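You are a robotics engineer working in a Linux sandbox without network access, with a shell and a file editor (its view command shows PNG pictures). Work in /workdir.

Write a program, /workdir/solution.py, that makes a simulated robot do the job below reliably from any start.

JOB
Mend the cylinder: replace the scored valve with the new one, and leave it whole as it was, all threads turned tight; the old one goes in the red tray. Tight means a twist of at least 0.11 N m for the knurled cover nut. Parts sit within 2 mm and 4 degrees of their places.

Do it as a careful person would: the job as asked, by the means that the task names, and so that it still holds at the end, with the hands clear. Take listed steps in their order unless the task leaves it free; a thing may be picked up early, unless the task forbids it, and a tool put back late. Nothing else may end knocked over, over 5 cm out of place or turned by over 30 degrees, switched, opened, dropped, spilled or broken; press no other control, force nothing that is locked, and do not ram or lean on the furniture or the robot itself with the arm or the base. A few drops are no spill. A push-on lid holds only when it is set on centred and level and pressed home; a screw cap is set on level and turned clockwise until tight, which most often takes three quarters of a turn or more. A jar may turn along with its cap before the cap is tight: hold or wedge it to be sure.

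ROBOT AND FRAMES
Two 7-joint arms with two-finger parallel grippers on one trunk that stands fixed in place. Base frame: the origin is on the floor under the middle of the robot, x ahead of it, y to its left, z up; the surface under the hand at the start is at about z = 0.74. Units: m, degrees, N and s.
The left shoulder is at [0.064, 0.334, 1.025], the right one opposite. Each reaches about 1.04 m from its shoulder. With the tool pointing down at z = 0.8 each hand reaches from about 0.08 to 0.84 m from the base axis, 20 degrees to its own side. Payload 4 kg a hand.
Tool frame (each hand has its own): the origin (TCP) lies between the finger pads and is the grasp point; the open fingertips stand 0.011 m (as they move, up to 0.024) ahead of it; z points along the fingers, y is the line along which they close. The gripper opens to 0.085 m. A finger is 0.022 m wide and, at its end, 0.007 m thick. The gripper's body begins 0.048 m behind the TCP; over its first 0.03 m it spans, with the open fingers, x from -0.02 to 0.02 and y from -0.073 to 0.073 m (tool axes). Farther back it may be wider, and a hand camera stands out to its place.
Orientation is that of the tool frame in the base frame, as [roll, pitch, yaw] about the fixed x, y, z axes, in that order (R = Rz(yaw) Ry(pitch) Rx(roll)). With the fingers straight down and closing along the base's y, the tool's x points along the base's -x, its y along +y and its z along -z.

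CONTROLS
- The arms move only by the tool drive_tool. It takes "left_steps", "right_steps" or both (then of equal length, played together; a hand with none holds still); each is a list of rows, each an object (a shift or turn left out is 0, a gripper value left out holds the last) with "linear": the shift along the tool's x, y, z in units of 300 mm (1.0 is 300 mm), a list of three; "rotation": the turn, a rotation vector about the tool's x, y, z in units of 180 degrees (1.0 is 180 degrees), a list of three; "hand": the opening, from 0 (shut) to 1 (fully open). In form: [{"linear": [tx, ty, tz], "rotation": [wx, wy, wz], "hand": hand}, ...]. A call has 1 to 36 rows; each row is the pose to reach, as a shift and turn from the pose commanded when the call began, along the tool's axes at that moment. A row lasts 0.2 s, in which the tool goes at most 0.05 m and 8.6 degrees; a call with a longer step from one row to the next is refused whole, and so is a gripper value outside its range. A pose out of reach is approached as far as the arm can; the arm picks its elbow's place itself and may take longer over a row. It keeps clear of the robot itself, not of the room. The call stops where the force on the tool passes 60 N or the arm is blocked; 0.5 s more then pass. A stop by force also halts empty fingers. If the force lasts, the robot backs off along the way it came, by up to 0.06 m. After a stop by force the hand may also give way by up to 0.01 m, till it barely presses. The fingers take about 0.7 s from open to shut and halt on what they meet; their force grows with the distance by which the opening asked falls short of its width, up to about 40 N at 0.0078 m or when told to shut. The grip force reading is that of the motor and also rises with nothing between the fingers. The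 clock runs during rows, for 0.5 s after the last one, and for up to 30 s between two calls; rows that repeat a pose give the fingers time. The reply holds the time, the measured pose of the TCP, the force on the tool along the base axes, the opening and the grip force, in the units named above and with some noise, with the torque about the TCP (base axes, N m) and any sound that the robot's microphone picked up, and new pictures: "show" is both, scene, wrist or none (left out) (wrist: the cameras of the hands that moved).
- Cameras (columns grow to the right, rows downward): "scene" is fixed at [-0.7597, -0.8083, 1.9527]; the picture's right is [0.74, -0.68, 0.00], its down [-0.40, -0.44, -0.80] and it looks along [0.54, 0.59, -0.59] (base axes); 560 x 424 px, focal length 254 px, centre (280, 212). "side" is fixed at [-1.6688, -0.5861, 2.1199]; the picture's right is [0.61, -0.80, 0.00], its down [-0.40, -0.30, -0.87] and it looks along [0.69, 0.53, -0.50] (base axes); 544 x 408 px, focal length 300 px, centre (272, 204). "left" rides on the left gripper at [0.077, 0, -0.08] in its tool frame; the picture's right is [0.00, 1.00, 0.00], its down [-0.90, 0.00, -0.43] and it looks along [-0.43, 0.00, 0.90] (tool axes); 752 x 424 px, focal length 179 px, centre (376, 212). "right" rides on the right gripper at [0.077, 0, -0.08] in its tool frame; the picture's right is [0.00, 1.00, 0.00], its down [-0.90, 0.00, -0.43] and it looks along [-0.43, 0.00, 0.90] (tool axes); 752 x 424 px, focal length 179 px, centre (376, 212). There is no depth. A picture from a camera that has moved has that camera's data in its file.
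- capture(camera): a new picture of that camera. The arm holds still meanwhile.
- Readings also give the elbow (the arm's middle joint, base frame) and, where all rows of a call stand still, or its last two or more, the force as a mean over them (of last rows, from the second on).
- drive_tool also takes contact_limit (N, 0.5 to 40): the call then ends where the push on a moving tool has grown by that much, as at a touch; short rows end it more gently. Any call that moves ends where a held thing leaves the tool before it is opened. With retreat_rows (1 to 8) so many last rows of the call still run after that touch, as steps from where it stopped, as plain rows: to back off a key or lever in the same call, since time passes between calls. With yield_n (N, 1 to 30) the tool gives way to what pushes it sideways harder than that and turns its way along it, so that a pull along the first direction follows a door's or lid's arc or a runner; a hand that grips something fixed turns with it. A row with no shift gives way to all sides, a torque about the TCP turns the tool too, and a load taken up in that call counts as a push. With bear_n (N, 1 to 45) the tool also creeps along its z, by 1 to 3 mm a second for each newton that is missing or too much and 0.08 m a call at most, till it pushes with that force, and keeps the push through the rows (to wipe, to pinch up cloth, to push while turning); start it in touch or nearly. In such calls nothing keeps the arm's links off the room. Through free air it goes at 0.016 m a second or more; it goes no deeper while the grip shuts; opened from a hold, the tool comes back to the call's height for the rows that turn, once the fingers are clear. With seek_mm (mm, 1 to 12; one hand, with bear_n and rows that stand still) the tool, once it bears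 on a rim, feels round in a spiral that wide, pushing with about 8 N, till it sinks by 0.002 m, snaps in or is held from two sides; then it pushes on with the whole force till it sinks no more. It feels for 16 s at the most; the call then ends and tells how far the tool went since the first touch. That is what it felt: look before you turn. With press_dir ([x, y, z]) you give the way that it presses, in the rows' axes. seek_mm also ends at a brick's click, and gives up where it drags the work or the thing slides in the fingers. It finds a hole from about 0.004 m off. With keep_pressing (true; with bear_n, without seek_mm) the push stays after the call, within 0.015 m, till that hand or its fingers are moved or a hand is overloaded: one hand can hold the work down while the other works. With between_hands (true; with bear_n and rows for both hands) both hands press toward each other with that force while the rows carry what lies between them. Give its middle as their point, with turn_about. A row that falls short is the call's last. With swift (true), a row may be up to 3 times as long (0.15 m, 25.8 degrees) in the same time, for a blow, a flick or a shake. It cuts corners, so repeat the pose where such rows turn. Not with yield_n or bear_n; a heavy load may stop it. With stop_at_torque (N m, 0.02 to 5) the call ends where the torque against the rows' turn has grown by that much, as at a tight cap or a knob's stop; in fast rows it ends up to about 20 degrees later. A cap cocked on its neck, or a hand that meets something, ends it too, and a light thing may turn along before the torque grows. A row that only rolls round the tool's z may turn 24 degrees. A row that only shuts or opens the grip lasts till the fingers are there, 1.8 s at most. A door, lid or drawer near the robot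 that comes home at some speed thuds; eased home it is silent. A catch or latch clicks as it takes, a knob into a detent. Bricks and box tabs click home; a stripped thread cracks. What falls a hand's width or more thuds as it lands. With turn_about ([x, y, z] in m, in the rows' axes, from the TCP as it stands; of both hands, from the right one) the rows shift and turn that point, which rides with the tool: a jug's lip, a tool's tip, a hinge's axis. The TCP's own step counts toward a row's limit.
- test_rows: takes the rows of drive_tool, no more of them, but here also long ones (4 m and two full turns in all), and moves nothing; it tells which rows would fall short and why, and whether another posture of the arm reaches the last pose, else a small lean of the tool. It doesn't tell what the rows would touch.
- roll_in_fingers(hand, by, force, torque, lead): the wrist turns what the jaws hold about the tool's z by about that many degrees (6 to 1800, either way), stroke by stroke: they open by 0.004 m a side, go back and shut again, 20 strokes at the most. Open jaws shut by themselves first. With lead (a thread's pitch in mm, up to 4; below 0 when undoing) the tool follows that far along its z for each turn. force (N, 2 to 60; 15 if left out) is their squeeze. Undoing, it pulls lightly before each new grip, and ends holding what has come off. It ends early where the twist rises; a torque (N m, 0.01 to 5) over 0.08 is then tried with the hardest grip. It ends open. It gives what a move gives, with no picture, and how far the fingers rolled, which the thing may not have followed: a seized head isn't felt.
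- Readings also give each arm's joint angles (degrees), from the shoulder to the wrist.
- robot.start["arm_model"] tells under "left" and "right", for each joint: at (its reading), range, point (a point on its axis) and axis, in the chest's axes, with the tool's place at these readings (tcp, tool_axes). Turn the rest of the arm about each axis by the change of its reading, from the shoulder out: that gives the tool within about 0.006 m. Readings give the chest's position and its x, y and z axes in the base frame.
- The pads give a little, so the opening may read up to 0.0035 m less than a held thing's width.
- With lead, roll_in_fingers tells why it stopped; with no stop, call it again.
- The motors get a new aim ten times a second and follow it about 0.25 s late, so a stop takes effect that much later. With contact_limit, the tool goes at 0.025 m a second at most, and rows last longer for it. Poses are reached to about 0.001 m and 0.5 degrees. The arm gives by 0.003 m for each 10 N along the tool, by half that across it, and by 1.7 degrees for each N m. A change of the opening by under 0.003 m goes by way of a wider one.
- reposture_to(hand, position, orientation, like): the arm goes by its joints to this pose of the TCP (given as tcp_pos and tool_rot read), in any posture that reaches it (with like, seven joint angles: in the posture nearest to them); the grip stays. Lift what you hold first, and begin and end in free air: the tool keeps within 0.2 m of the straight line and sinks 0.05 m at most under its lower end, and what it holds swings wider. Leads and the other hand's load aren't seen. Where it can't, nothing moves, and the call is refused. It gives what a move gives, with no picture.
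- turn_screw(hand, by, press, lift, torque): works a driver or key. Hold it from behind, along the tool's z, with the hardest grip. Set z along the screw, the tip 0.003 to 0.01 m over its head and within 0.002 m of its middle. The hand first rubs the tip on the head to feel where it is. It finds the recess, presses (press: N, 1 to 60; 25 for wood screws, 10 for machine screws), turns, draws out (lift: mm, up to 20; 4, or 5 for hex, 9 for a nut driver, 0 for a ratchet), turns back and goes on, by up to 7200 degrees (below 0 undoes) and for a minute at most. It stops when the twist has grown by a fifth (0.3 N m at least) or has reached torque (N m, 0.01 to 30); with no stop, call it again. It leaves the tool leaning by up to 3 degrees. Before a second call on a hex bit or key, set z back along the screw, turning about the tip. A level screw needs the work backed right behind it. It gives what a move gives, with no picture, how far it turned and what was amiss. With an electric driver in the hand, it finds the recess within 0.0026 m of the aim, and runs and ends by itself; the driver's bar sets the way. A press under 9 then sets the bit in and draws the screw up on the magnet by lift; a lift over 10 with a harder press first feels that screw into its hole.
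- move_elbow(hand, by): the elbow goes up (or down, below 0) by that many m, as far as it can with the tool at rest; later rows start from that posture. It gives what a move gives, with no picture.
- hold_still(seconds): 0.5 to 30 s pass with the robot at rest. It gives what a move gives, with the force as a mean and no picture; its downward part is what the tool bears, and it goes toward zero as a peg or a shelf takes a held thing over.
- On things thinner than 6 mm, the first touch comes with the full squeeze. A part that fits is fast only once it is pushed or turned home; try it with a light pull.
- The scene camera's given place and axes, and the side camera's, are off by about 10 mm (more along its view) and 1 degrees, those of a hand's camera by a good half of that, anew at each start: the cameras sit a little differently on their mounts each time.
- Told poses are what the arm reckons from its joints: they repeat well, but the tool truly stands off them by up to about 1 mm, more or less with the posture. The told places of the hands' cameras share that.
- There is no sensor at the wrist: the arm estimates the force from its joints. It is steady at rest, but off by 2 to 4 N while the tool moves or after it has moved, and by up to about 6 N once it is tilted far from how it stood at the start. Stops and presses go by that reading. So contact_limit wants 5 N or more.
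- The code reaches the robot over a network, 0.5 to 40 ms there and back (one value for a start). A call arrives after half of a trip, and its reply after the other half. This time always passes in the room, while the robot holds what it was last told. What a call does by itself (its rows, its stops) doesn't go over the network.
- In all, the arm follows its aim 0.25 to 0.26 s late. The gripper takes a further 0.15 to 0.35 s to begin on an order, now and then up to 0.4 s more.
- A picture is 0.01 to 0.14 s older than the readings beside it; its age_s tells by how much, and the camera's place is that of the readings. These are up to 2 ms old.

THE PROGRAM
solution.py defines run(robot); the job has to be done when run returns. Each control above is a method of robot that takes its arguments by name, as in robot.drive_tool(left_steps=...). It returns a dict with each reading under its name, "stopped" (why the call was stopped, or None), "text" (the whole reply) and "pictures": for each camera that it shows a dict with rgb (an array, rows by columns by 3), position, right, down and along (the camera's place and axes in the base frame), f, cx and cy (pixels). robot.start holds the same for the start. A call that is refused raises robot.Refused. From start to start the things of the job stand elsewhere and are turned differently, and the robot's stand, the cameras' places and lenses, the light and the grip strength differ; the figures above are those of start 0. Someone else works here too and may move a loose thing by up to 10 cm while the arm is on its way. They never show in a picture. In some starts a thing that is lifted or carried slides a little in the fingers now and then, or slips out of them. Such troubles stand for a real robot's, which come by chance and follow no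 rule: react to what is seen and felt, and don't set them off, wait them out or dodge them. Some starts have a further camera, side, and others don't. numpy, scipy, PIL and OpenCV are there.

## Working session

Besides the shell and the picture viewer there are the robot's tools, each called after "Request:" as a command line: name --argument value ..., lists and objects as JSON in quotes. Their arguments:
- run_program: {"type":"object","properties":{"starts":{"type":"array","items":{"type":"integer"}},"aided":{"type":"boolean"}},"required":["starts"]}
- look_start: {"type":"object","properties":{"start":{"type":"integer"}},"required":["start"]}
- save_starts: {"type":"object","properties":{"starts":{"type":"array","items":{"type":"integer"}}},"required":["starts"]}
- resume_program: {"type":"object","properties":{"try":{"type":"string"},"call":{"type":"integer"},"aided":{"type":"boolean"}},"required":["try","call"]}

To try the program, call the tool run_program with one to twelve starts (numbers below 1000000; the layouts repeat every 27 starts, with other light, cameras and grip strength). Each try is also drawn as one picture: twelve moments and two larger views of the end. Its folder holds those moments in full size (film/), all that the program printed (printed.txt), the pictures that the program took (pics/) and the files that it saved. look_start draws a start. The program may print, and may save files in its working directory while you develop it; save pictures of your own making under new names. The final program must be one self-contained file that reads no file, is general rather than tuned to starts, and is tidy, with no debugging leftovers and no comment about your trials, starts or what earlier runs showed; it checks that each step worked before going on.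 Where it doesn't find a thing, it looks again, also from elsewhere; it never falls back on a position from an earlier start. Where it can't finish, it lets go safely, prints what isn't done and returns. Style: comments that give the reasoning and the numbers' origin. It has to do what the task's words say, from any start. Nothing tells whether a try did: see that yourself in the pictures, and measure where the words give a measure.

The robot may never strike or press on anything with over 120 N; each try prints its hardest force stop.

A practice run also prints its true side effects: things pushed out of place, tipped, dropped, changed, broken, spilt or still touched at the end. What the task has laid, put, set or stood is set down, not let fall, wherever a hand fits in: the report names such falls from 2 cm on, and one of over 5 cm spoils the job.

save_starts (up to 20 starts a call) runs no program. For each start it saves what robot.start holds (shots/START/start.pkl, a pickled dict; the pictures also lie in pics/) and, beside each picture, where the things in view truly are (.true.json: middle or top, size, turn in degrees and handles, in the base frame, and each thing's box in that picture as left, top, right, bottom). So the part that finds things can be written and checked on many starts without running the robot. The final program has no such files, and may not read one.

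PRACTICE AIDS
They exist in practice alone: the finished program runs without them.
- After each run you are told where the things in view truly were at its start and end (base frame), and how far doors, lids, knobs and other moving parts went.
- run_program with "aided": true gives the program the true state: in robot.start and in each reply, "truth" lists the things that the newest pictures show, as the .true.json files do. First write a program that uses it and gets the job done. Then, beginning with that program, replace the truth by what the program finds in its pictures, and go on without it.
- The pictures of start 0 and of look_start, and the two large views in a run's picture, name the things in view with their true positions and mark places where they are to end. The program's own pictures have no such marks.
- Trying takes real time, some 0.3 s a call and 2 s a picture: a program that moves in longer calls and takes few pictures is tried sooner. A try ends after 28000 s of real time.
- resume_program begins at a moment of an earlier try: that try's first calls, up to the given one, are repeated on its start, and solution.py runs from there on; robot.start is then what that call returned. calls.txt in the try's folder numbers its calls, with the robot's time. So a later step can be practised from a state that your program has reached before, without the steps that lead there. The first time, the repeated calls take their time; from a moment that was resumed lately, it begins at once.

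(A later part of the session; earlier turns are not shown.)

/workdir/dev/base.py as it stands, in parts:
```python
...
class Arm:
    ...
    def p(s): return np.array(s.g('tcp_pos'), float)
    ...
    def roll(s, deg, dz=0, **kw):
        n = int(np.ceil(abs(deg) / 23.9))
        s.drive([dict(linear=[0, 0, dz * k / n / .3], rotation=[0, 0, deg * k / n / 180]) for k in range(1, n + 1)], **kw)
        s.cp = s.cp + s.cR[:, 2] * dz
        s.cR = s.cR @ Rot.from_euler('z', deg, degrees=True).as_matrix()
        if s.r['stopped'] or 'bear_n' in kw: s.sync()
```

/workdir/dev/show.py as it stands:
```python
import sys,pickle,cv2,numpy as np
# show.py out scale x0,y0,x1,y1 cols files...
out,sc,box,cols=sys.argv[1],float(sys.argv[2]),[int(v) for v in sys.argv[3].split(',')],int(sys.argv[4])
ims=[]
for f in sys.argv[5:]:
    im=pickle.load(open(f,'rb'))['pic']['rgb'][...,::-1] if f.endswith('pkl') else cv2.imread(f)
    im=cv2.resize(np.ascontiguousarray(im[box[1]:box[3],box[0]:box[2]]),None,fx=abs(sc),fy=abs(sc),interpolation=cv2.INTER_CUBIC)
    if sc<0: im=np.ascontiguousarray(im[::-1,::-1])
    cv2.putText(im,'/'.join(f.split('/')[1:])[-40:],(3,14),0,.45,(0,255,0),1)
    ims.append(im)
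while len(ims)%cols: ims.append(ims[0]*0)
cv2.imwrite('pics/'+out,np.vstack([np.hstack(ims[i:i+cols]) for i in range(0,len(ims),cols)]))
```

```bash
cd /workdir; R=runs/008_start0; ls -l --time-style=full-iso $R/printed.txt runs/008_start27/printed.txt $R/cal0.pkl runs/008_start27/cal0.pkl; grep -v "0.846\] -90.0\|'name'\|0.746" $R/printed.txt | cut -c1-215 | head -48;  grep -v "0.846\] -90.0\|'name'\|0.746" $R/printed.txt | cut -c1-215 | tail -18; python3 dev/show.py b.png 3 266,110,486,330 3 $R/in180.pkl $R/in270.pkl $R/in90.pkl;  python3 dev/show.py c.png 3 256,20,496,260 3 $R/in180b.pkl $R/in270b.pkl $R/in90b.pkl; python3 dev/show.py a.png -1.5 76,0,676,424 2 $R/L1.pkl $R/L2.pkl
```

```text
-rw-r--r-- 1 agent agent 958730 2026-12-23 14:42:04.843100618 +0000 runs/008_start0/cal0.pkl
-rw-r--r-- 1 agent agent  16850 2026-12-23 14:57:39.061285693 +0000 runs/008_start0/printed.txt
-rw-r--r-- 1 agent agent 958730 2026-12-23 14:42:04.696415777 +0000 runs/008_start27/cal0.pkl
-rw-r--r-- 1 agent agent  17051 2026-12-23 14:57:15.701284839 +0000 runs/008_start27/printed.txt
turned t 3.4 [0.5495, -0.4697, 0.8898] [-180.0, 0.0, -179.9] F [-0.4, -0.4, 1.2] M [0.19, -0.22, 0.11] w 0.0853 0.1 j [7.1, 39.2, 39.0, 88.1, -26.8, 62.2, -141.7] stop: None
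hold_still t 4.5 [0.5495, -0.4696, 0.89] [-180.0, 0.1, -179.9] F [-0.3, -0.5, 0.4] M [0.17, -0.23, 0.12] w 0.0853 0.2 j [7.1, 39.2, 39.0, 88.1, -26.7, 62.2, -141.7] stop: None
turned t 7.3 [0.5494, -0.4704, 0.8891] [180.0, -0.2, -119.9] F [0.8, 1.0, 0.7] M [-0.24, 0.0, 0.04] w 0.0853 0.0 j [-19.6, 35.7, -5.8, 86.9, 4.2, 57.6, -107.2] stop: None
hold_still t 8.3 [0.5494, -0.4704, 0.8891] [-179.9, -0.2, -119.9] F [0.8, 1.2, 0.7] M [-0.25, 0.0, 0.05] w 0.0853 0.1 j [-19.6, 35.7, -5.8, 86.9, 4.2, 57.6, -107.2] stop: None
turned t 11.1 [0.5493, -0.47, 0.8894] [179.8, 0.1, -60.1] F [0.2, -0.2, 1.0] M [0.08, -0.1, 0.11] w 0.0853 0.1 j [-43.3, 45.4, -49.4, 85.6, 36.2, 66.1, -72.7] stop: None
hold_still t 12.1 [0.5493, -0.47, 0.8895] [179.8, 0.1, -60.1] F [0.3, -0.2, 1.1] M [0.07, -0.09, 0.14] w 0.0853 0.0 j [-43.3, 45.4, -49.4, 85.6, 36.2, 66.1, -72.7] stop: None
turned t 14.9 [0.5496, -0.4701, 0.89] [-180.0, -0.2, 0.0] F [-0.1, 0.3, 1.1] M [0.0, -0.09, -0.01] w 0.0853 0.0 j [-52.5, 66.4, -87.0, 85.6, 66.3, 88.9, -32.2] stop: None
hold_still t 15.9 [0.5496, -0.4701, 0.8901] [-180.0, -0.2, 0.0] F [-0.1, 0.2, 1.1] M [0.01, -0.14, -0.01] w 0.0853 0.0 j [-52.5, 66.4, -87.0, 85.6, 66.3, 88.9, -32.2] stop: None
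turned t 19.0 [0.55, -0.4703, 0.8903] [179.7, -0.1, 60.2] F [-0.4, 0.1, 0.2] M [-0.06, -0.17, 0.03] w 0.0853 0.0 j [-52.0, 72.6, -95.6, 85.6, 73.1, 96.5, 24.8] stop: None
hold_still t 20.1 [0.55, -0.4703, 0.8903] [179.7, -0.1, 60.2] F [-0.1, 0.0, -0.2] M [-0.03, -0.15, 0.04] w 0.0853 0.1 j [-52.0, 72.6, -95.6, 85.6, 73.1, 96.5, 24.8] stop: None
turned t 23.1 [0.5496, -0.4703, 0.8896] [179.9, 0.0, 119.9] F [0.0, -1.3, 0.5] M [0.11, -0.18, 0.04] w 0.0853 0.1 j [-50.9, 77.6, -102.6, 85.4, 78.3, 103.1, 82.7] stop: None
hold_still t 24.2 [0.5496, -0.4703, 0.8896] [179.9, 0.0, 119.9] F [0.2, -1.4, 0.2] M [0.12, -0.15, 0.04] w 0.0853 0.0 j [-50.9, 77.6, -102.6, 85.4, 78.3, 103.1, 82.7] stop: None
turned t 28.0 [0.5494, -0.47, 0.9498] [180.0, 0.0, 0.2] F [0.1, -1.0, -0.2] M [0.16, -0.07, 0.02] w 0.0853 0.1 j [-31.9, 34.4, -26.8, 81.0, 15.9, 68.3, 3.5] stop: None
 t 30.5 [0.4993, -0.2708, 1.0505] [179.9, 49.7, 120.1] F [-0.9, 1.6, 1.1] M [0.04, 0.13, 0.02] w 0.0853 0.0 j [38.0, 34.1, -21.6, 81.8, 17.6, 16.9, 174.6] stop: None
turned t 33.7 [0.5498, -0.4698, 0.9495] [179.8, 0.0, 89.8] F [-0.1, -0.2, 0.1] M [0.0, -0.19, -0.04] w 0.0853 0.0 j [-51.9, 59.3, -86.0, 80.2, 59.2, 91.4, 62.1] stop: None
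 t 37.1 [0.3996, 0.25, 1.1001] [-179.8, 0.1, 180.0] F [1.1, -1.7, 1.3] M [0.33, 0.2, 0.14] w 0.0853 0.0 j [-9.5, 6.1, -25.2, 90.7, 2.4, 83.6, 164.2] stop: None
turned t 43.0 [0.5157, -0.4289, 0.9002] [-179.9, 0.1, -89.8] F [-0.4, 0.1, 0.7] M [0.04, -0.12, -0.03] w 0.0279 0.0 j [19.3, 36.5, 50.4, 96.6, -31.5, 62.0, -48.8] stop: None
 t 44.9 [0.5161, -0.4289, 0.8646] [-180.0, 0.1, -89.8] F [-0.6, -0.5, 0.7] M [0.02, -0.27, 0.13] w 0.0279 0.1 j [17.7, 39.4, 48.0, 99.0, -34.2, 57.3, -46.7] stop: None
fw t 50.9 [0.5165, -0.4277, 0.8664] [-179.9, 0.3, -179.8] F [1.0, 2.0, 0.5] M [0.22, -0.2, -0.08] w 0.015 23.2 j [-52.3, 64.9, -85.1, 96.4, 65.7, 82.8, 138.8] stop: None
fw t 62.0 [0.5163, -0.4277, 0.8669] [-179.9, 0.2, -179.6] F [-1.0, 4.9, 0.9] M [0.17, -0.24, -0.03] w 0.015 21.3 j [-52.0, 61.9, -81.3, 96.2, 62.7, 79.4, 140.9] stop: None
fw t 73.2 [0.516, -0.4278, 0.8681] [-180.0, 0.0, -179.5] F [-1.6, 3.6, -0.2] M [0.19, -0.04, -0.02] w 0.015 22.1 j [-51.8, 60.0, -79.0, 96.0, 60.6, 77.4, 142.5] stop: None
fw t 84.3 [0.5162, -0.4278, 0.8687] [-180.0, 0.1, -179.6] F [-0.9, 4.4, 0.7] M [0.22, -0.07, -0.07] w 0.015 21.9 j [-51.8, 60.2, -79.3, 96.1, 60.8, 77.7, 142.2] stop: None
fw t 95.9 [0.5163, -0.4279, 0.87] [179.9, 0.3, -179.7] F [-2.4, 4.3, 0.0] M [0.09, -0.03, 0.01] w 0.015 21.4 j [-52.4, 63.5, -83.9, 96.1, 64.1, 81.6, 139.9] stop: None
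fw t 108.0 [0.5164, -0.4278, 0.8706] [179.9, 0.0, -179.8] F [1.0, 3.5, 0.5] M [-0.02, -0.1, 0.0] w 0.015 21.7 j [-51.9, 60.3, -79.7, 95.8, 60.8, 78.1, 142.1] stop: None
   T knurled cover nut [0.517, -0.428, 0.85] 68.0 0
roll_in_fingers t 157.8 [0.5164, -0.4274, 0.8774] [-179.7, 0.1, -160.3] F [-1.0, 0.0, 0.3] M [0.0, -0.23, 0.04] w 0.015 40.8 j [-47.5, 47.8, -62.2, 95.7, 46.3, 65.7, 172.2] stop: it has come off its thread and is st
   >> ['fingers rolled: -650.0', 'strokes: 4']
turned t 163.1 [0.5171, -0.4287, 0.9002] [-180.0, -0.1, 0.3] F [0.4, -1.2, -0.3] M [0.12, -0.05, 0.06] w 0.015 40.2 j [28.0, 45.7, 70.4, 96.7, -45.4, 71.3, 53.2] stop: None
   T knurled cover nut [0.517, -0.429, 0.88] 157.0 0
set t 168.0 [0.3607, -0.6003, 0.7706] [180.0, 0.0, 0.3] F [0.5, -0.6, 0.3] M [0.06, -0.01, 0.01] w 0.015 40.0 j [-5.5, 49.8, 56.3, 115.9, -58.1, 48.5, 96.7] stop: None
turned t 177.5 [0.5836, -0.5121, 0.8991] [179.9, 0.0, -90.2] F [-0.6, -0.2, 0.6] M [0.03, -0.22, -0.01] w 0.0286 0.1 j [15.8, 69.2, 94.3, 77.3, -70.3, 98.5, -26.5] stop: None
 t 179.4 [0.5839, -0.5121, 0.8651] [180.0, 0.0, -90.2] F [-0.3, -0.5, 0.3] M [0.12, -0.22, 0.1] w 0.0286 0.1 j [16.2, 71.4, 91.9, 79.8, -71.9, 95.1, -25.5] stop: None
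fw t 184.7 [0.5848, -0.5111, 0.8668] [179.7, 0.5, -179.9] F [-1.6, 3.9, 0.0] M [0.37, -0.26, -0.09] w 0.015 23.3 j [-51.5, 72.7, -88.7, 76.9, 72.8, 92.1, 154.5] stop: None
fw t 196.6 [0.5825, -0.5108, 0.8675] [179.8, -0.2, -179.7] F [-5.3, 3.0, 1.7] M [0.05, -0.14, -0.12] w 0.015 21.7 j [-51.2, 72.6, -88.3, 76.4, 72.3, 92.6, 154.9] stop: None
fw t 208.2 [0.583, -0.5109, 0.8682] [-180.0, 0.2, 180.0] F [-2.1, 3.5, 0.0] M [0.16, 0.17, -0.02] w 0.015 21.9 j [-51.4, 72.3, -88.3, 76.9, 72.5, 92.2, 154.4] stop: None
fw t 220.7 [0.5829, -0.5108, 0.8689] [179.9, -0.2, -179.8] F [-5.5, 5.6, -4.5] M [0.39, -0.16, -0.11] w 0.015 20.9 j [-51.2, 71.5, -86.8, 76.4, 71.1, 91.5, 155.2] stop: None
fw t 233.1 [0.5832, -0.5109, 0.8698] [179.9, 0.2, -179.8] F [-0.8, 4.7, 0.1] M [0.18, 0.08, 0.04] w 0.015 22.3 j [-51.4, 72.2, -88.4, 76.8, 72.3, 92.3, 154.7] stop: None
fw t 244.9 [0.5829, -0.5108, 0.8706] [179.9, -0.1, -179.9] F [-3.9, 4.7, 0.1] M [0.14, 0.09, 0.0] w 0.015 21.5 j [-51.2, 71.2, -86.8, 76.4, 70.9, 91.4, 155.2] stop: None
   T knurled cover nut [0.584, -0.511, 0.85] 68.0 0
roll_in_fingers t 294.7 [0.5842, -0.5105, 0.8774] [-179.9, 0.2, 169.7] F [-0.9, -1.5, 0.2] M [0.26, -0.39, -0.03] w 0.015 40.2 j [-37.5, 46.6, -35.4, 76.7, 27.7, 65.0, 168.9] stop: it has come off its thread and is 
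   >> ['fingers rolled: -620.0', 'strokes: 4']
turned t 299.9 [0.5834, -0.5108, 0.9] [-179.8, 0.0, 0.1] F [0.0, -0.4, 0.0] M [0.15, 0.02, -0.05] w 0.015 39.8 j [8.0, 48.4, 54.4, 77.0, -39.4, 74.1, 47.6] stop: None
   T knurled cover nut [0.584, -0.511, 0.88] 158.0 0
set t 304.9 [0.3597, -0.5393, 0.7704] [-179.8, 0.0, 0.1] F [0.6, -0.7, 1.6] M [0.1, -0.02, -0.01] w 0.015 39.6 j [-4.7, 41.5, 43.6, 122.8, -50.9, 36.2, 85.3] stop: None
turned t 314.8 [0.583, -0.4297, 0.9004] [-179.9, -0.1, -90.2] F [-0.4, 0.4, 0.1] M [-0.04, -0.26, 0.0] w 0.0279 0.2 j [26.7, 63.8, 88.6, 82.7, -63.8, 91.8, -34.1] stop: None
 t 316.7 [0.5835, -0.4296, 0.8655] [180.0, -0.1, -90.2] F [0.3, -0.5, -0.3] M [0.14, -0.05, -0.07] w 0.0279 0.1 j [26.7, 66.7, 87.0, 85.1, -66.5, 89.1, -32.6] stop: None
fw t 323.2 [0.5821, -0.4276, 0.866] [-179.7, -0.2, -179.5] F [-8.6, 1.9, 1.1] M [0.15, 0.04, 0.05] w 0.015 23.2 j [-44.0, 64.1, -77.0, 82.0, 62.4, 82.2, 147.5] stop: None
fw t 335.4 [0.583, -0.4278, 0.8675] [179.9, 0.0, -179.7] F [-5.8, 3.6, 0.6] M [-0.04, -0.02, 0.02] w 0.015 21.5 j [-44.6, 66.0, -80.2, 81.8, 64.7, 84.4, 146.3] stop: None
   T knurled cover nut [0.515, -0.512, 0.879] 158.0 0
set t 577.7 [0.3594, -0.421, 0.7695] [179.9, -0.1, -0.1] F [1.1, -0.8, 1.2] M [0.05, 0.05, 0.02] w 0.015 39.7 j [24.7, 46.4, 61.3, 133.0, -67.3, 43.4, 86.7] stop: None
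turned t 584.3 [0.5504, -0.4696, 0.8993] [-179.8, 0.2, -0.1] F [-0.3, 0.0, 0.9] M [0.13, -0.25, -0.11] w 0.0401 0.0 j [20.0, 50.0, 68.9, 87.4, -47.5, 76.1, 54.1] stop: None
grip t 587.6 [0.5503, -0.4693, 0.8641] [-179.8, 0.1, 0.4] F [-0.1, -1.0, 1.1] M [0.21, -0.11, 0.06] w 0.0241 40.0 j [19.3, 52.1, 66.2, 90.1, -49.7, 71.5, 56.1] stop: None
   T steam chest cover [0.55, -0.47, 0.847] -90.0 0
 t 589.8 [0.5502, -0.4694, 0.8946] [-179.8, 0.0, 0.5] F [0.6, -0.9, -3.8] M [0.07, -0.04, 0.05] w 0.0241 39.6 j [20.0, 50.0, 68.4, 88.1, -47.6, 75.1, 54.7] stop: None
   T steam chest cover [0.55, -0.47, 0.878] -90.0 0
set t 594.6 [0.3796, -0.2796, 0.7721] [-179.9, 0.1, 0.4] F [0.0, 0.0, -3.0] M [0.01, -0.1, 0.07] w 0.0241 39.7 j [52.0, 48.8, 64.9, 130.9, -67.0, 47.9, 60.8] stop: None
   T steam chest cover [0.38, -0.28, 0.753] -90.0 0
turned t 602.6 [0.549, -0.4696, 0.8916] [-179.9, -0.1, 0.1] F [-1.2, -0.2, 0.3] M [0.12, -0.25, -0.03] w 0.0853 0.1 j [19.8, 49.7, 67.5, 88.7, -47.3, 73.9, 54.3] stop: None
   T new valve [0.555, -0.319, 0.75] -166.0 0
   T scored valve [0.55, -0.475, 0.822] -90.0 0
turned t 609.4 [0.5492, -0.4711, 0.8904] [179.9, 0.2, 89.8] F [0.9, -0.4, 0.5] M [0.25, -0.12, -0.07] w 0.0853 0.1 j [-16.5, 35.3, -0.5, 87.1, 0.5, 57.5, 105.6] stop: None
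   T new valve [0.555, -0.319, 0.75] -166.0 0
   T scored valve [0.55, -0.475, 0.822] -90.0 0
turned t 618.4 [0.5488, -0.471, 0.8906] [-180.0, 0.0, -90.2] F [0.1, -0.6, 0.4] M [0.12, -0.24, 0.19] w 0.0853 0.0 j [19.7, 49.9, 67.5, 88.6, -47.3, 74.0, -35.8] stop: None
   T new valve [0.555, -0.319, 0.75] -166.0 0
   T scored valve [0.55, -0.475, 0.822] -90.0 0
```

View /workdir/pics/b.png

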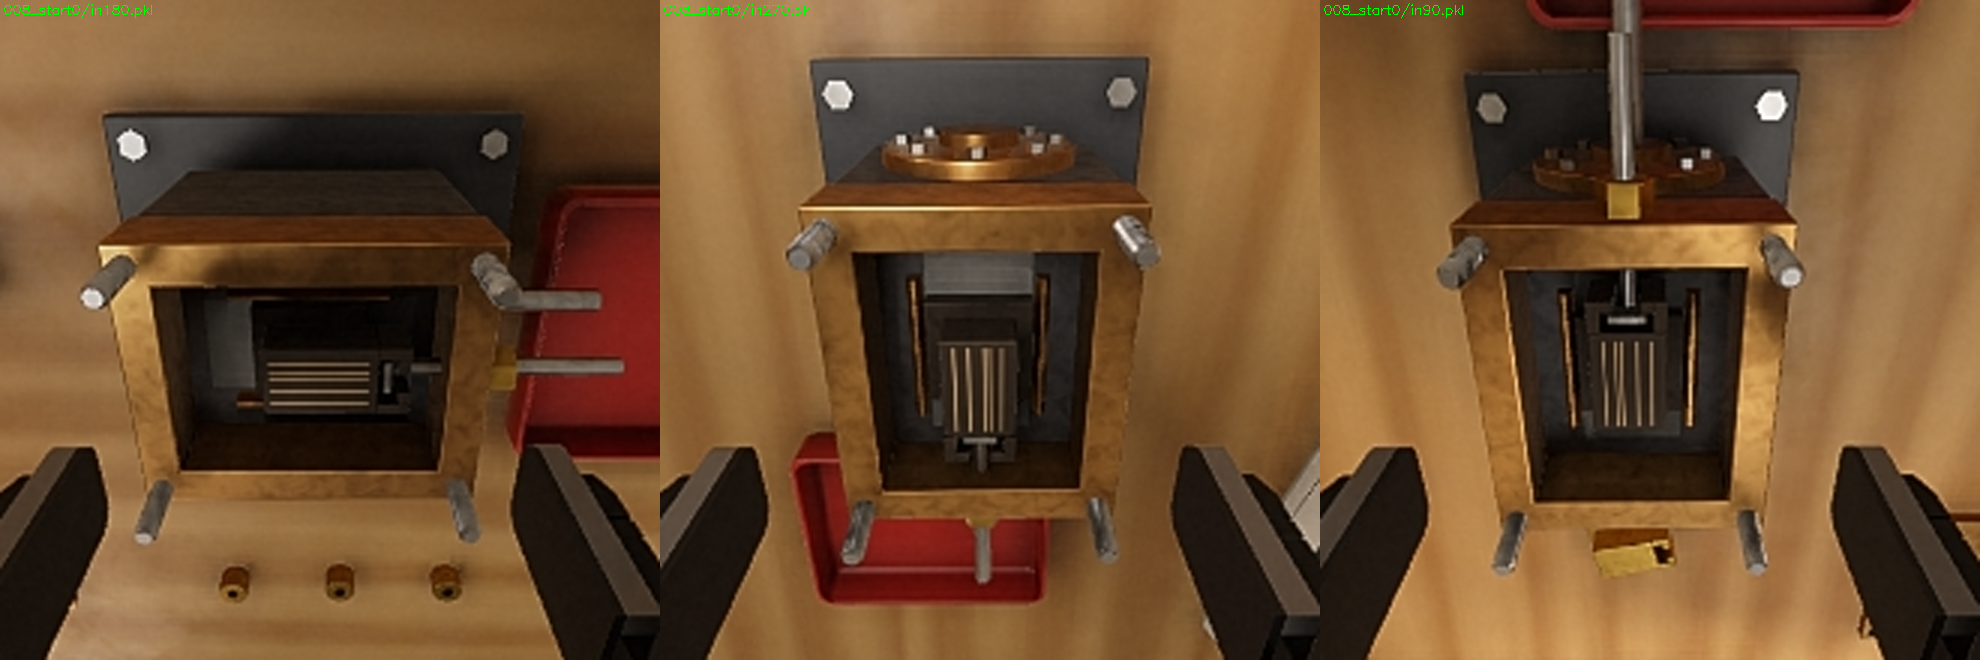

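View /workdir/pics/c.png

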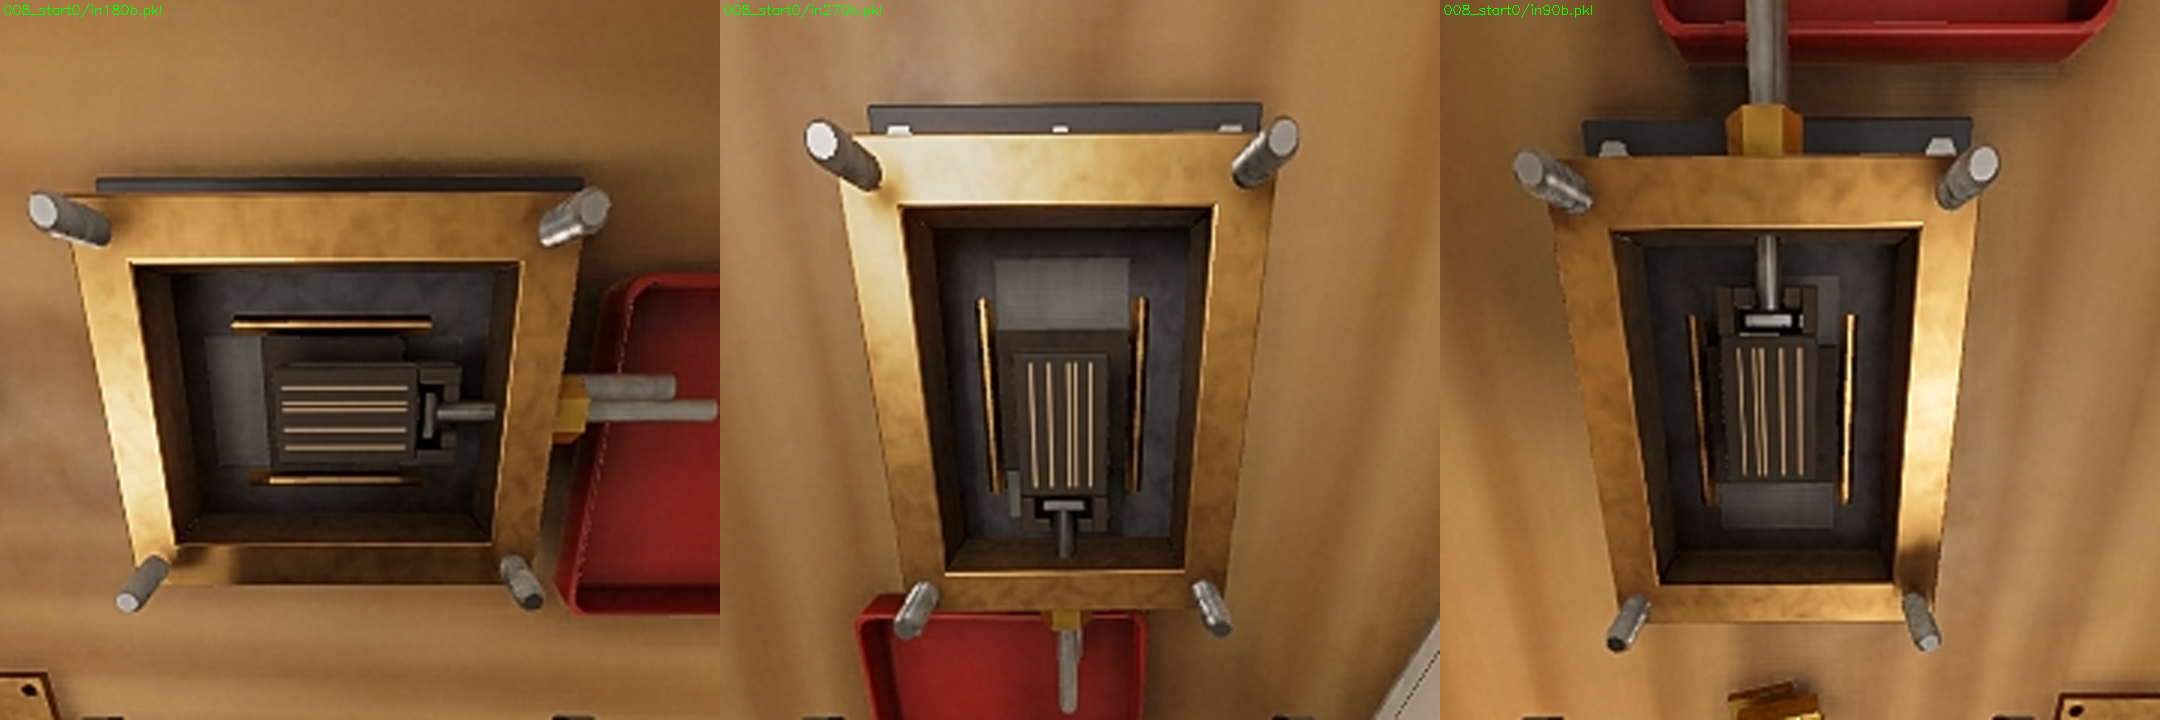

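View /workdir/pics/a.png

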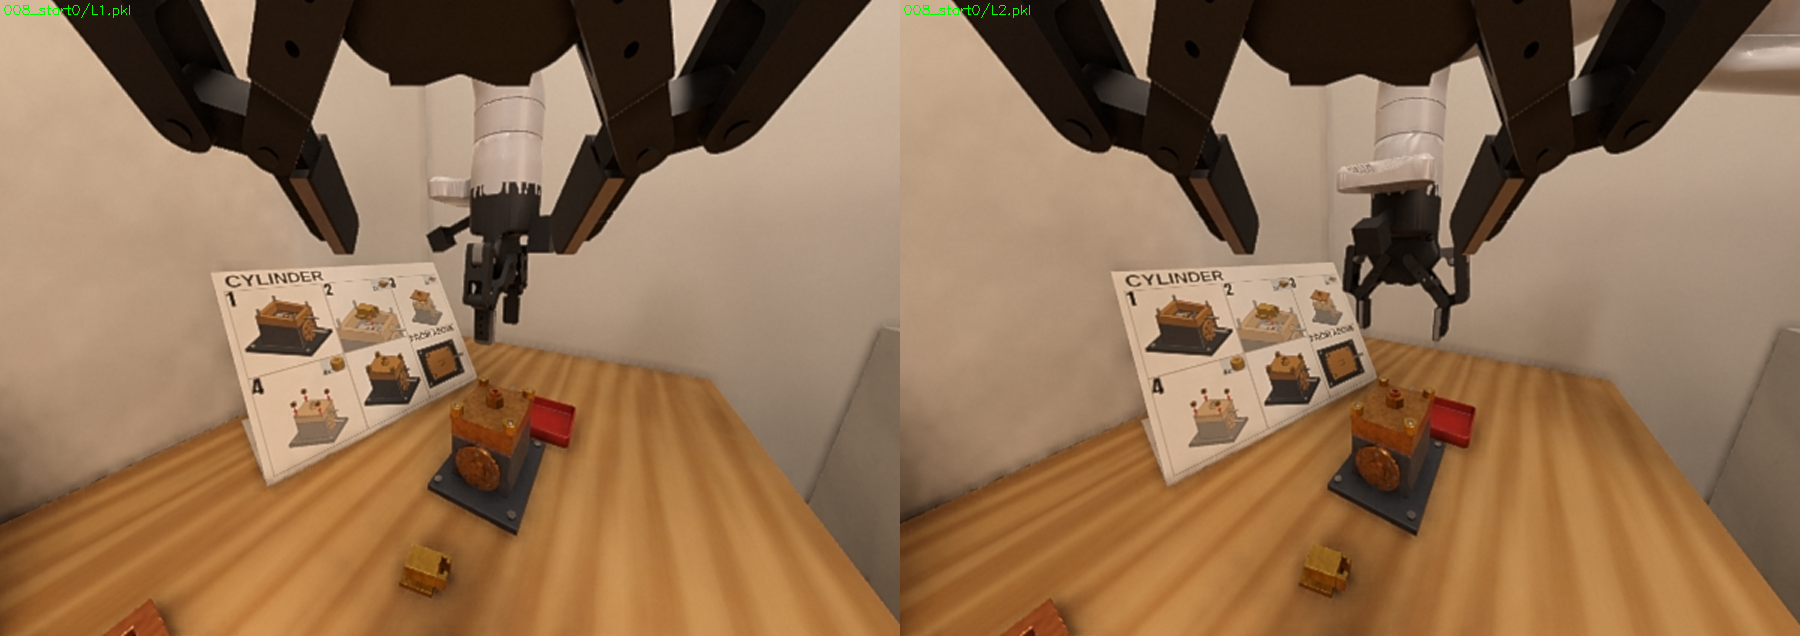

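```bash
cd /workdir; cat > dev/vis0.py <<'EOF'
import numpy as np, cv2, pickle
from scipy.spatial.transform import Rotation as Rot
from scipy.optimize import least_squares
from scipy import ndimage
MM=.001
def pose(p=(0,0,0), yaw=0., R=None):
    T=np.eye(4); T[:3,:3]=Rot.from_euler('z',yaw,degrees=True).as_matrix() if R is None else R; T[:3,3]=p; return T
def nudge(v):
    return pose(np.asarray(v[:3])*MM, R=Rot.from_rotvec(v[3:6],degrees=True).as_matrix())
def apply(T,P): return np.asarray(P)@T[:3,:3].T+T[:3,3]
class Prism:
    def __init__(s, outline, z0, z1, T=np.eye(4), drawn='tbs'):
        o=np.array(outline,float)*MM; n=len(o)
        lo,hi=np.c_[o,np.full(n,z0*MM)],np.c_[o,np.full(n,z1*MM)]
        side=np.cross(np.roll(lo,-1,0)-lo,[0,0,1]); side/=np.linalg.norm(side,axis=1)[:,None]
        N=np.vstack([side,[0,0,1],[0,0,-1]])@T[:3,:3].T; lo,hi=apply(T,lo),apply(T,hi)
        s.N=N; s.d=(N*np.vstack([lo,hi[0],lo[0]])).sum(1); s.corners=np.vstack([lo,hi])
        s.edges=[]
        for i in range(n):
            j=(i+1)%n
            if 't' in drawn: s.edges.append((hi[i],hi[j],N[i],N[n]))
            if 'b' in drawn: s.edges.append((lo[i],lo[j],N[i],N[n+1]))
            if 's' in drawn: s.edges.append((lo[j],hi[j],N[i],N[j]))
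    def hides(s,P,eye):
        a=P@s.N.T-s.d+1e-5; b=(eye-P)@s.N.T
        t=-a/np.where(np.abs(b)<1e-12,1e-12,b)
        return np.maximum(np.where(b<0,t,-9).max(1),0)<np.minimum(np.where(b>=0,t,9).min(1),1)
def box(x0,x1,y0,y1,z0,z1,**k): return Prism([(x0,y0),(x1,y0),(x1,y1),(x0,y1)],z0,z1,**k)
def drum(x,y,r,z0,z1,n=24,ph=0,**k):
    a=np.radians(ph+np.arange(n)*360/n); return Prism(np.c_[x+r*np.cos(a),y+r*np.sin(a)],z0,z1,**k)
class Shape:
    def __init__(s,solids,gap=1.5):
        s.solids=solids; rows=[]
        for so in solids:
            for a,b,n1,n2 in so.edges:
                L=np.linalg.norm(b-a); k=max(1,round(L/gap/MM))
                rows+=[(a+(b-a)*(i+.5)/k,(b-a)/L,n1,n2) for i in range(k)]
        s.P,s.D,s.N1,s.N2=np.array(rows).transpose(1,0,2)
    def seen(s,T,view):
        eye=apply(np.linalg.inv(T),view.T[:3,3])
        f1=((eye-s.P)*s.N1).sum(1)>0; f2=((eye-s.P)*s.N2).sum(1)>0
        ok=np.where((s.N1*s.N2).sum(1)<.6,f1|f2,f1!=f2)
        P,D=s.P[ok],s.D[ok]
        for so in s.solids:
            k=~so.hides(P,eye); P,D=P[k],D[k]
        return P,D
class View:
    mount=np.zeros(8)
    def __init__(s,f):
        d=pickle.load(open(f,'rb')); p=d['pic']; s.d=d
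        s.rgb=p['rgb']; s.f=p['f']; s.c=np.array([p['cx'],p['cy']])-.5
        s.told=pose(p['position'],R=Rot.from_matrix(np.array([p['right'],p['down'],p['along']]).T).as_matrix())
        g=cv2.GaussianBlur(np.sqrt(s.rgb.astype(np.float32)+8),(0,0),.6)
        s.gx,s.gy=cv2.Scharr(g,-1,1,0)/32,cv2.Scharr(g,-1,0,1)/32
        s.off=np.zeros(3)
    @property
    def T(s): return pose(s.off*MM)@s.told@nudge(View.mount)
    def project(s,P):
        T=s.T; q=(P-T[:3,3])@T[:3,:3]; u=q[...,:2]/q[...,2:]
        return s.c+s.f*(1+View.mount[6]*.01)*u*(1+.01*View.mount[7]*(u**2).sum(-1,keepdims=True))
    def hit(s,uv,z):
        T=s.T; d=T[:3,:3]@np.r_[(np.array(uv)-s.c)/s.f,1]; return T[:3,3]+d*(z-T[2,3])/d[2]
    def match(s,shape,T,reach):
        P,D=shape.seen(T,s); uv=s.project(apply(T,P)); t=s.project(apply(T,P+D*1e-4))-uv
        n=np.c_[-t[:,1],t[:,0]]/np.linalg.norm(t,axis=1)[:,None]
        o=np.arange(-reach,reach+.01,.125); q=(uv[:,None]+n[:,None]*o[:,None]).astype(np.float32)
        gx,gy=(cv2.remap(g,q[...,0],q[...,1],cv2.INTER_CUBIC) for g in (s.gx,s.gy))
        g=np.linalg.norm(gx*n[:,0,None,None]+gy*n[:,1,None,None],axis=2)
        pk=np.zeros_like(g); pk[:,1:-1]=np.where((g[:,1:-1]>=g[:,2:])&(g[:,1:-1]>g[:,:-2]),g[:,1:-1],0)
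        k=(pk*np.exp(-(o/reach)**2)).argmax(1); ok=pk[np.arange(len(k)),k]>.2
        return P[ok],(uv+n*o[k,None])[ok],n[ok]
def overlay(v,items,box_,sc=5):
    x0,y0,x1,y1=box_; im=cv2.resize(np.ascontiguousarray(v.rgb[y0:y1,x0:x1,::-1]),None,fx=sc,fy=sc,interpolation=cv2.INTER_CUBIC)
    im=(255*(im/255.)**.7).astype(np.uint8)
    for sh,T in items:
        for u in v.project(apply(T,sh.seen(T,v)[0])):
            cv2.circle(im,tuple(int(a) for a in (u-[x0,y0]+.5)*sc),1,(255,255,0),-1)
    return im
EOF
cat > dev/t1.py <<'EOF'
exec(open('dev/vis0.py').read())
ST=[(sx*41.5,sy*33.5) for sx in(-1,1) for sy in (-1,1)]
top=Shape([box(-48,48,-40,40,94,100,drawn='t'),drum(0,0,13.9,100,114,6,30,drawn='')]+[drum(x,y,8,100,112,drawn='ts') for x,y in ST])
def cal(run,free):
    V=[View(f'runs/{run}/cal{y}.pkl') for y in range(0,360,60)]
    View.mount=np.zeros(8); T0=pose([.55,-.47,.74],-90); x=np.zeros(11)
    for reach in (8,8,6,5,4,3,2,2,1.5,1.5):
        T=T0@nudge([x[8],x[9],0,0,0,x[10]])
        M=[v.match(top,T,reach) for v in V]
        def res(x):
            View.mount=x[:8]; T=T0@nudge([x[8],x[9],0,0,0,x[10]])
            return np.concatenate([((v.project(apply(T,P))-uv)*n).sum(1) for v,(P,uv,n) in zip(V,M)]+[x[:8]*[.05,.05,.05,.3,.3,.3,free,free]])
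        r=least_squares(res,x,loss='soft_l1' if reach>3 else 'cauchy',f_scale=reach/4); x=r.x; res(x)
        if free>1: x[6:8]=0
    print(run,x.round(2),np.median(np.abs(r.fun)).round(2),len(r.fun))
    return V,T
if __name__=='__main__':
  for run in ('008_start27','008_start0'):
    for free in (.01,1e4): V,T=cal(run,free)
  cv2.imwrite('pics/a.png',np.vstack([np.hstack([overlay(v,[(top,T)],(276,130,476,310),3) for v in V[i:i+3]]) for i in (0,3)]))
EOF
python3 dev/t1.py
```

```text
008_start27 [ 16.56   4.18  -4.67   1.26  -4.79   9.77   0.31  -5.86  -0.71  -0.71
 -11.39] 0.25 1912
008_start27 [ 20.06   4.87  -4.77   1.21  -5.89  12.14   0.     0.    -0.7   -0.68
 -13.99] 0.25 1907
008_start0 [ 6.38 -4.76  1.39 -0.03 -0.66  1.49  2.58 -3.7  -1.37  0.63 -1.25] 0.25 1929
008_start0 [17.11 -2.83  4.91  0.14 -4.04  8.61  0.    0.   -1.27  0.74 -9.14] 0.25 1929
```

View /workdir/pics/a.png

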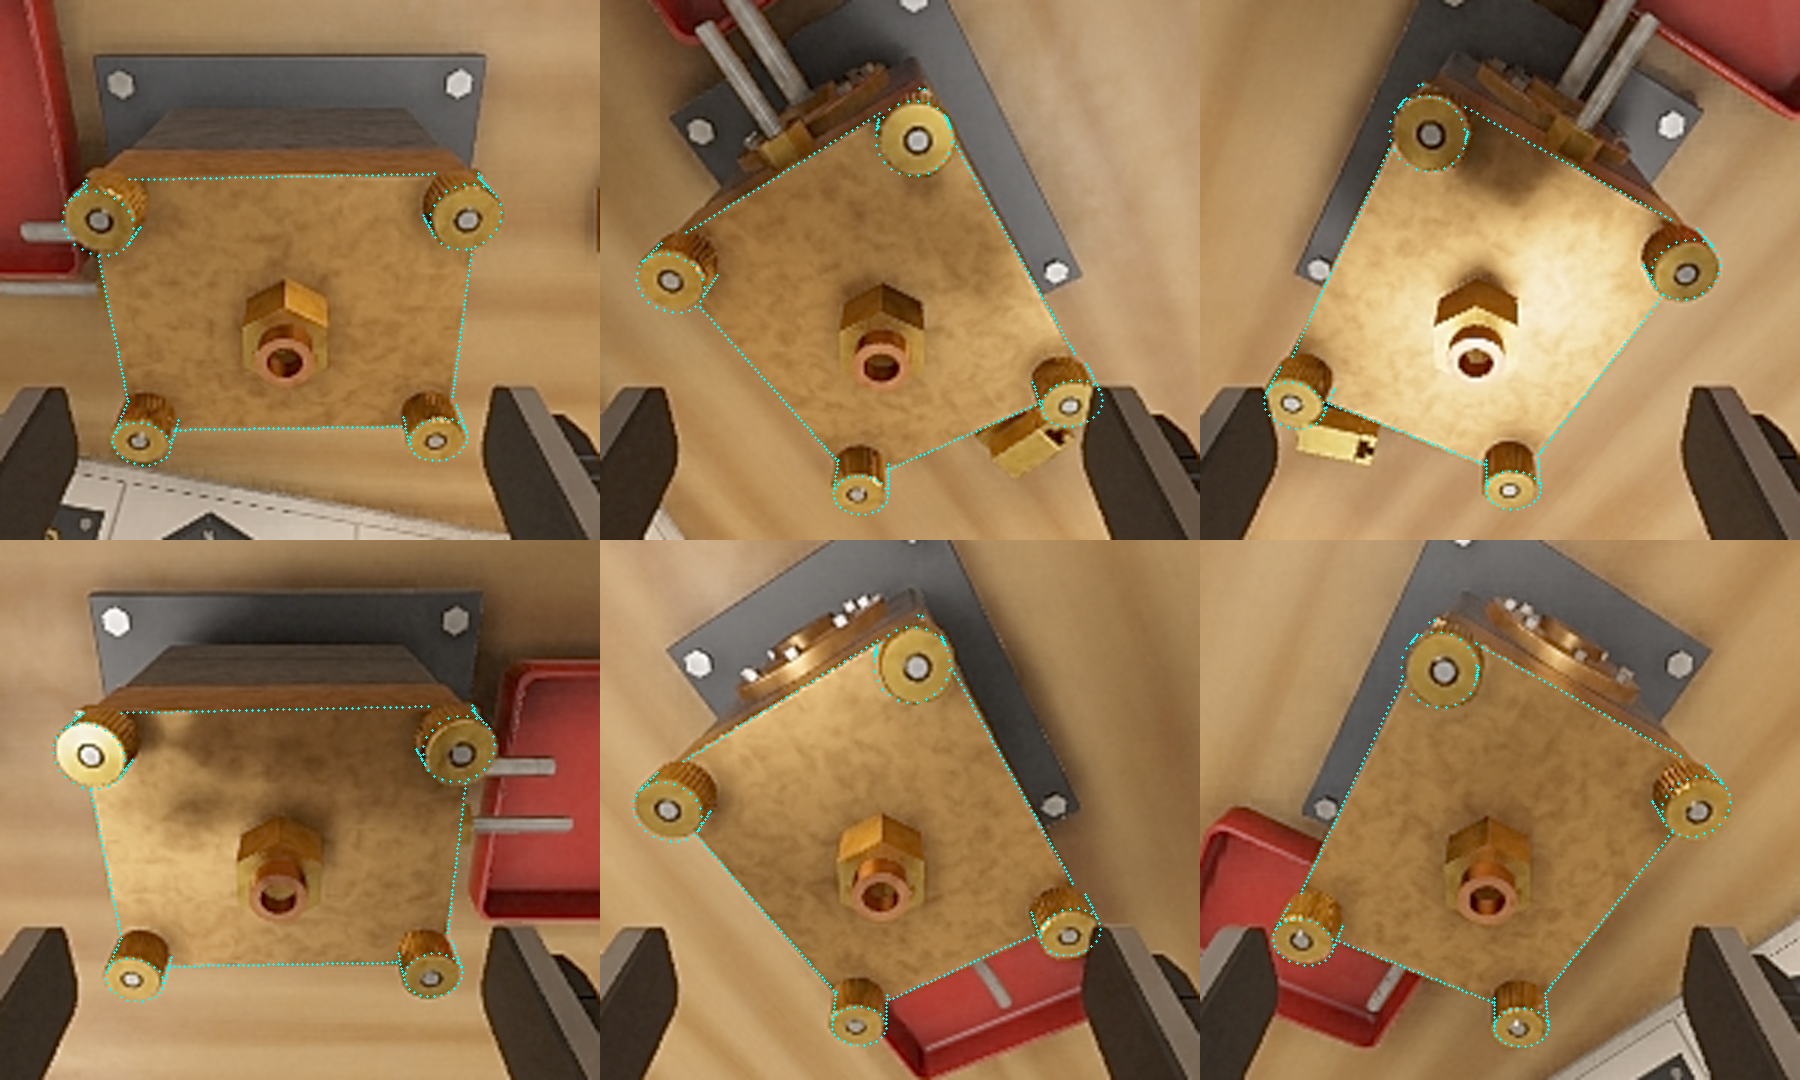

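```bash
cd /workdir; cat > dev/t2.py <<'EOF'
import numpy as np,cv2,pickle
for s in range(0,16):
    im=pickle.load(open(f'shots/{s}/start.pkl','rb'))['pictures']['right']['rgb'].astype(float)
    c=cv2.GaussianBlur(im[...,0]-im[...,2],(0,0),1); g=np.gradient(c,axis=0)[:140]
    xs=np.arange(190,740); ys=g[:,xs].argmax(0); ok=(abs(ys-np.median(ys))<8)&(ys>2)&(ys<137); xs,ys=xs[ok],ys[ok]
    a,b,d=g[ys-1,xs],g[ys,xs],g[ys+1,xs]; y=ys+.5*(a-d)/(a-2*b+d)
    if len(xs)<400: continue
    u=(xs-376)/178.6; p=np.polyfit(u,y-212,2); print(s,len(xs),p.round(3),'k1%',(100*p[0]/p[2]).round(3),np.std(np.polyval(p,u)-y+212).round(2))
EOF
python3 dev/t2.py; cat > dev/t3.py <<'EOF'
exec(open('dev/vis0.py').read())
ST=[(sx*41.5,sy*33.5) for sx in(-1,1) for sy in (-1,1)]
def top(keep): return Shape([box(-48,48,-40,40,94,100,drawn='t'),drum(0,0,13.9,100,114,6,30,drawn='')]+[drum(x,y,8,100,112,drawn='t') for x,y in keep]+[drum(x,y,3,112,112.05,drawn='t',n=12) for x,y in keep])
rim=Shape([box(-48,48,-40,40,70,94,drawn='t')])
def cal(run,free):
    V=[(View(f'runs/{run}/cal{y}.pkl'),top(ST)) for y in range(0,360,60)]+[(View(f'runs/{run}/in{y}{b}.pkl'),rim) for y in (90,180,270) for b in ('','b')]
    if run.endswith('start0'): V+=[(View(f'runs/003_start0/cyl{y}.pkl'),top(ST)) for y in (1,2,3)]
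    View.mount=np.zeros(8); T0=pose([.55,-.47,.74],-90); x=np.zeros(11)
    for reach in (8,8,6,5,4,3,2,2,1.5,1.5):
        T=T0@nudge([x[8],x[9],0,0,0,x[10]])
        M=[v.match(sh,T,reach) for v,sh in V]
        def res(x):
            View.mount=x[:8]*[1,1,1,1,1,1,free,0]; T=T0@nudge([x[8],x[9],0,0,0,x[10]])
            return np.concatenate([((v.project(apply(T,P))-uv)*n).sum(1) for (v,_),(P,uv,n) in zip(V,M)]+[x[:8]*[.05,.05,.05,.3,.3,.3,.01,.01]])
        r=least_squares(res,x,loss='soft_l1' if reach>3 else 'cauchy',f_scale=reach/4); x=r.x; res(x)
    print(run,x.round(2),np.median(np.abs(r.fun)).round(2),len(r.fun))
    return V,T
if __name__=='__main__':
  for run in ('008_start27','008_start0'):
    for free in (1,0): V,T=cal(run,free)
    pickle.dump((View.mount,T),open(f'dev/cal_{run}.pkl','wb'))
EOF
python3 dev/t3.py
```

```text
0 550 [ 5.20000e-02 -4.31000e-01 -1.74569e+02] k1% -0.03 0.18
1 550 [ 4.90000e-02 -5.02000e-01 -2.05673e+02] k1% -0.024 0.06
4 550 [ 4.00000e-01 -2.60000e-02 -1.37514e+02] k1% -0.291 0.17
5 550 [   0.227    0.405 -143.059] k1% -0.159 0.14
6 546 [   0.254   -2.155 -190.963] k1% -0.133 0.14
7 550 [   0.151   -1.446 -149.25 ] k1% -0.101 0.1
8 550 [ 1.0300e-01 -2.2400e-01 -1.2184e+02] k1% -0.085 0.08
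9 550 [ 1.46000e-01 -2.79000e-01 -2.08372e+02] k1% -0.07 0.2
10 550 [   0.29    -1.232 -100.861] k1% -0.288 0.19
11 550 [   0.185    0.513 -145.43 ] k1% -0.127 0.13
13 550 [ 6.50000e-02 -1.80300e+00 -1.52741e+02] k1% -0.043 0.1
14 550 [   0.21    -0.853 -135.463] k1% -0.155 0.15
15 550 [   0.237   -2.184 -130.878] k1% -0.181 0.21
008_start27 [  0.91   4.5  -12.01   1.72   0.15  -0.75   3.42  -0.    -0.62  -0.71
   0.28] 0.38 2976
008_start27 [ 1.26  6.01 -7.7   2.37  0.01 -0.51  0.   -0.   -0.52 -0.69  0.  ] 0.44 3018
008_start0 [ 6.43 -3.12 -4.09  0.42 -0.84  0.1   5.19 -0.   -1.29  0.72 -0.23] 0.48 3868
008_start0 [ 9.23 -2.3   1.5   0.6  -1.98 -0.32  0.   -0.   -0.74  0.48 -0.53] 0.55 3539
```

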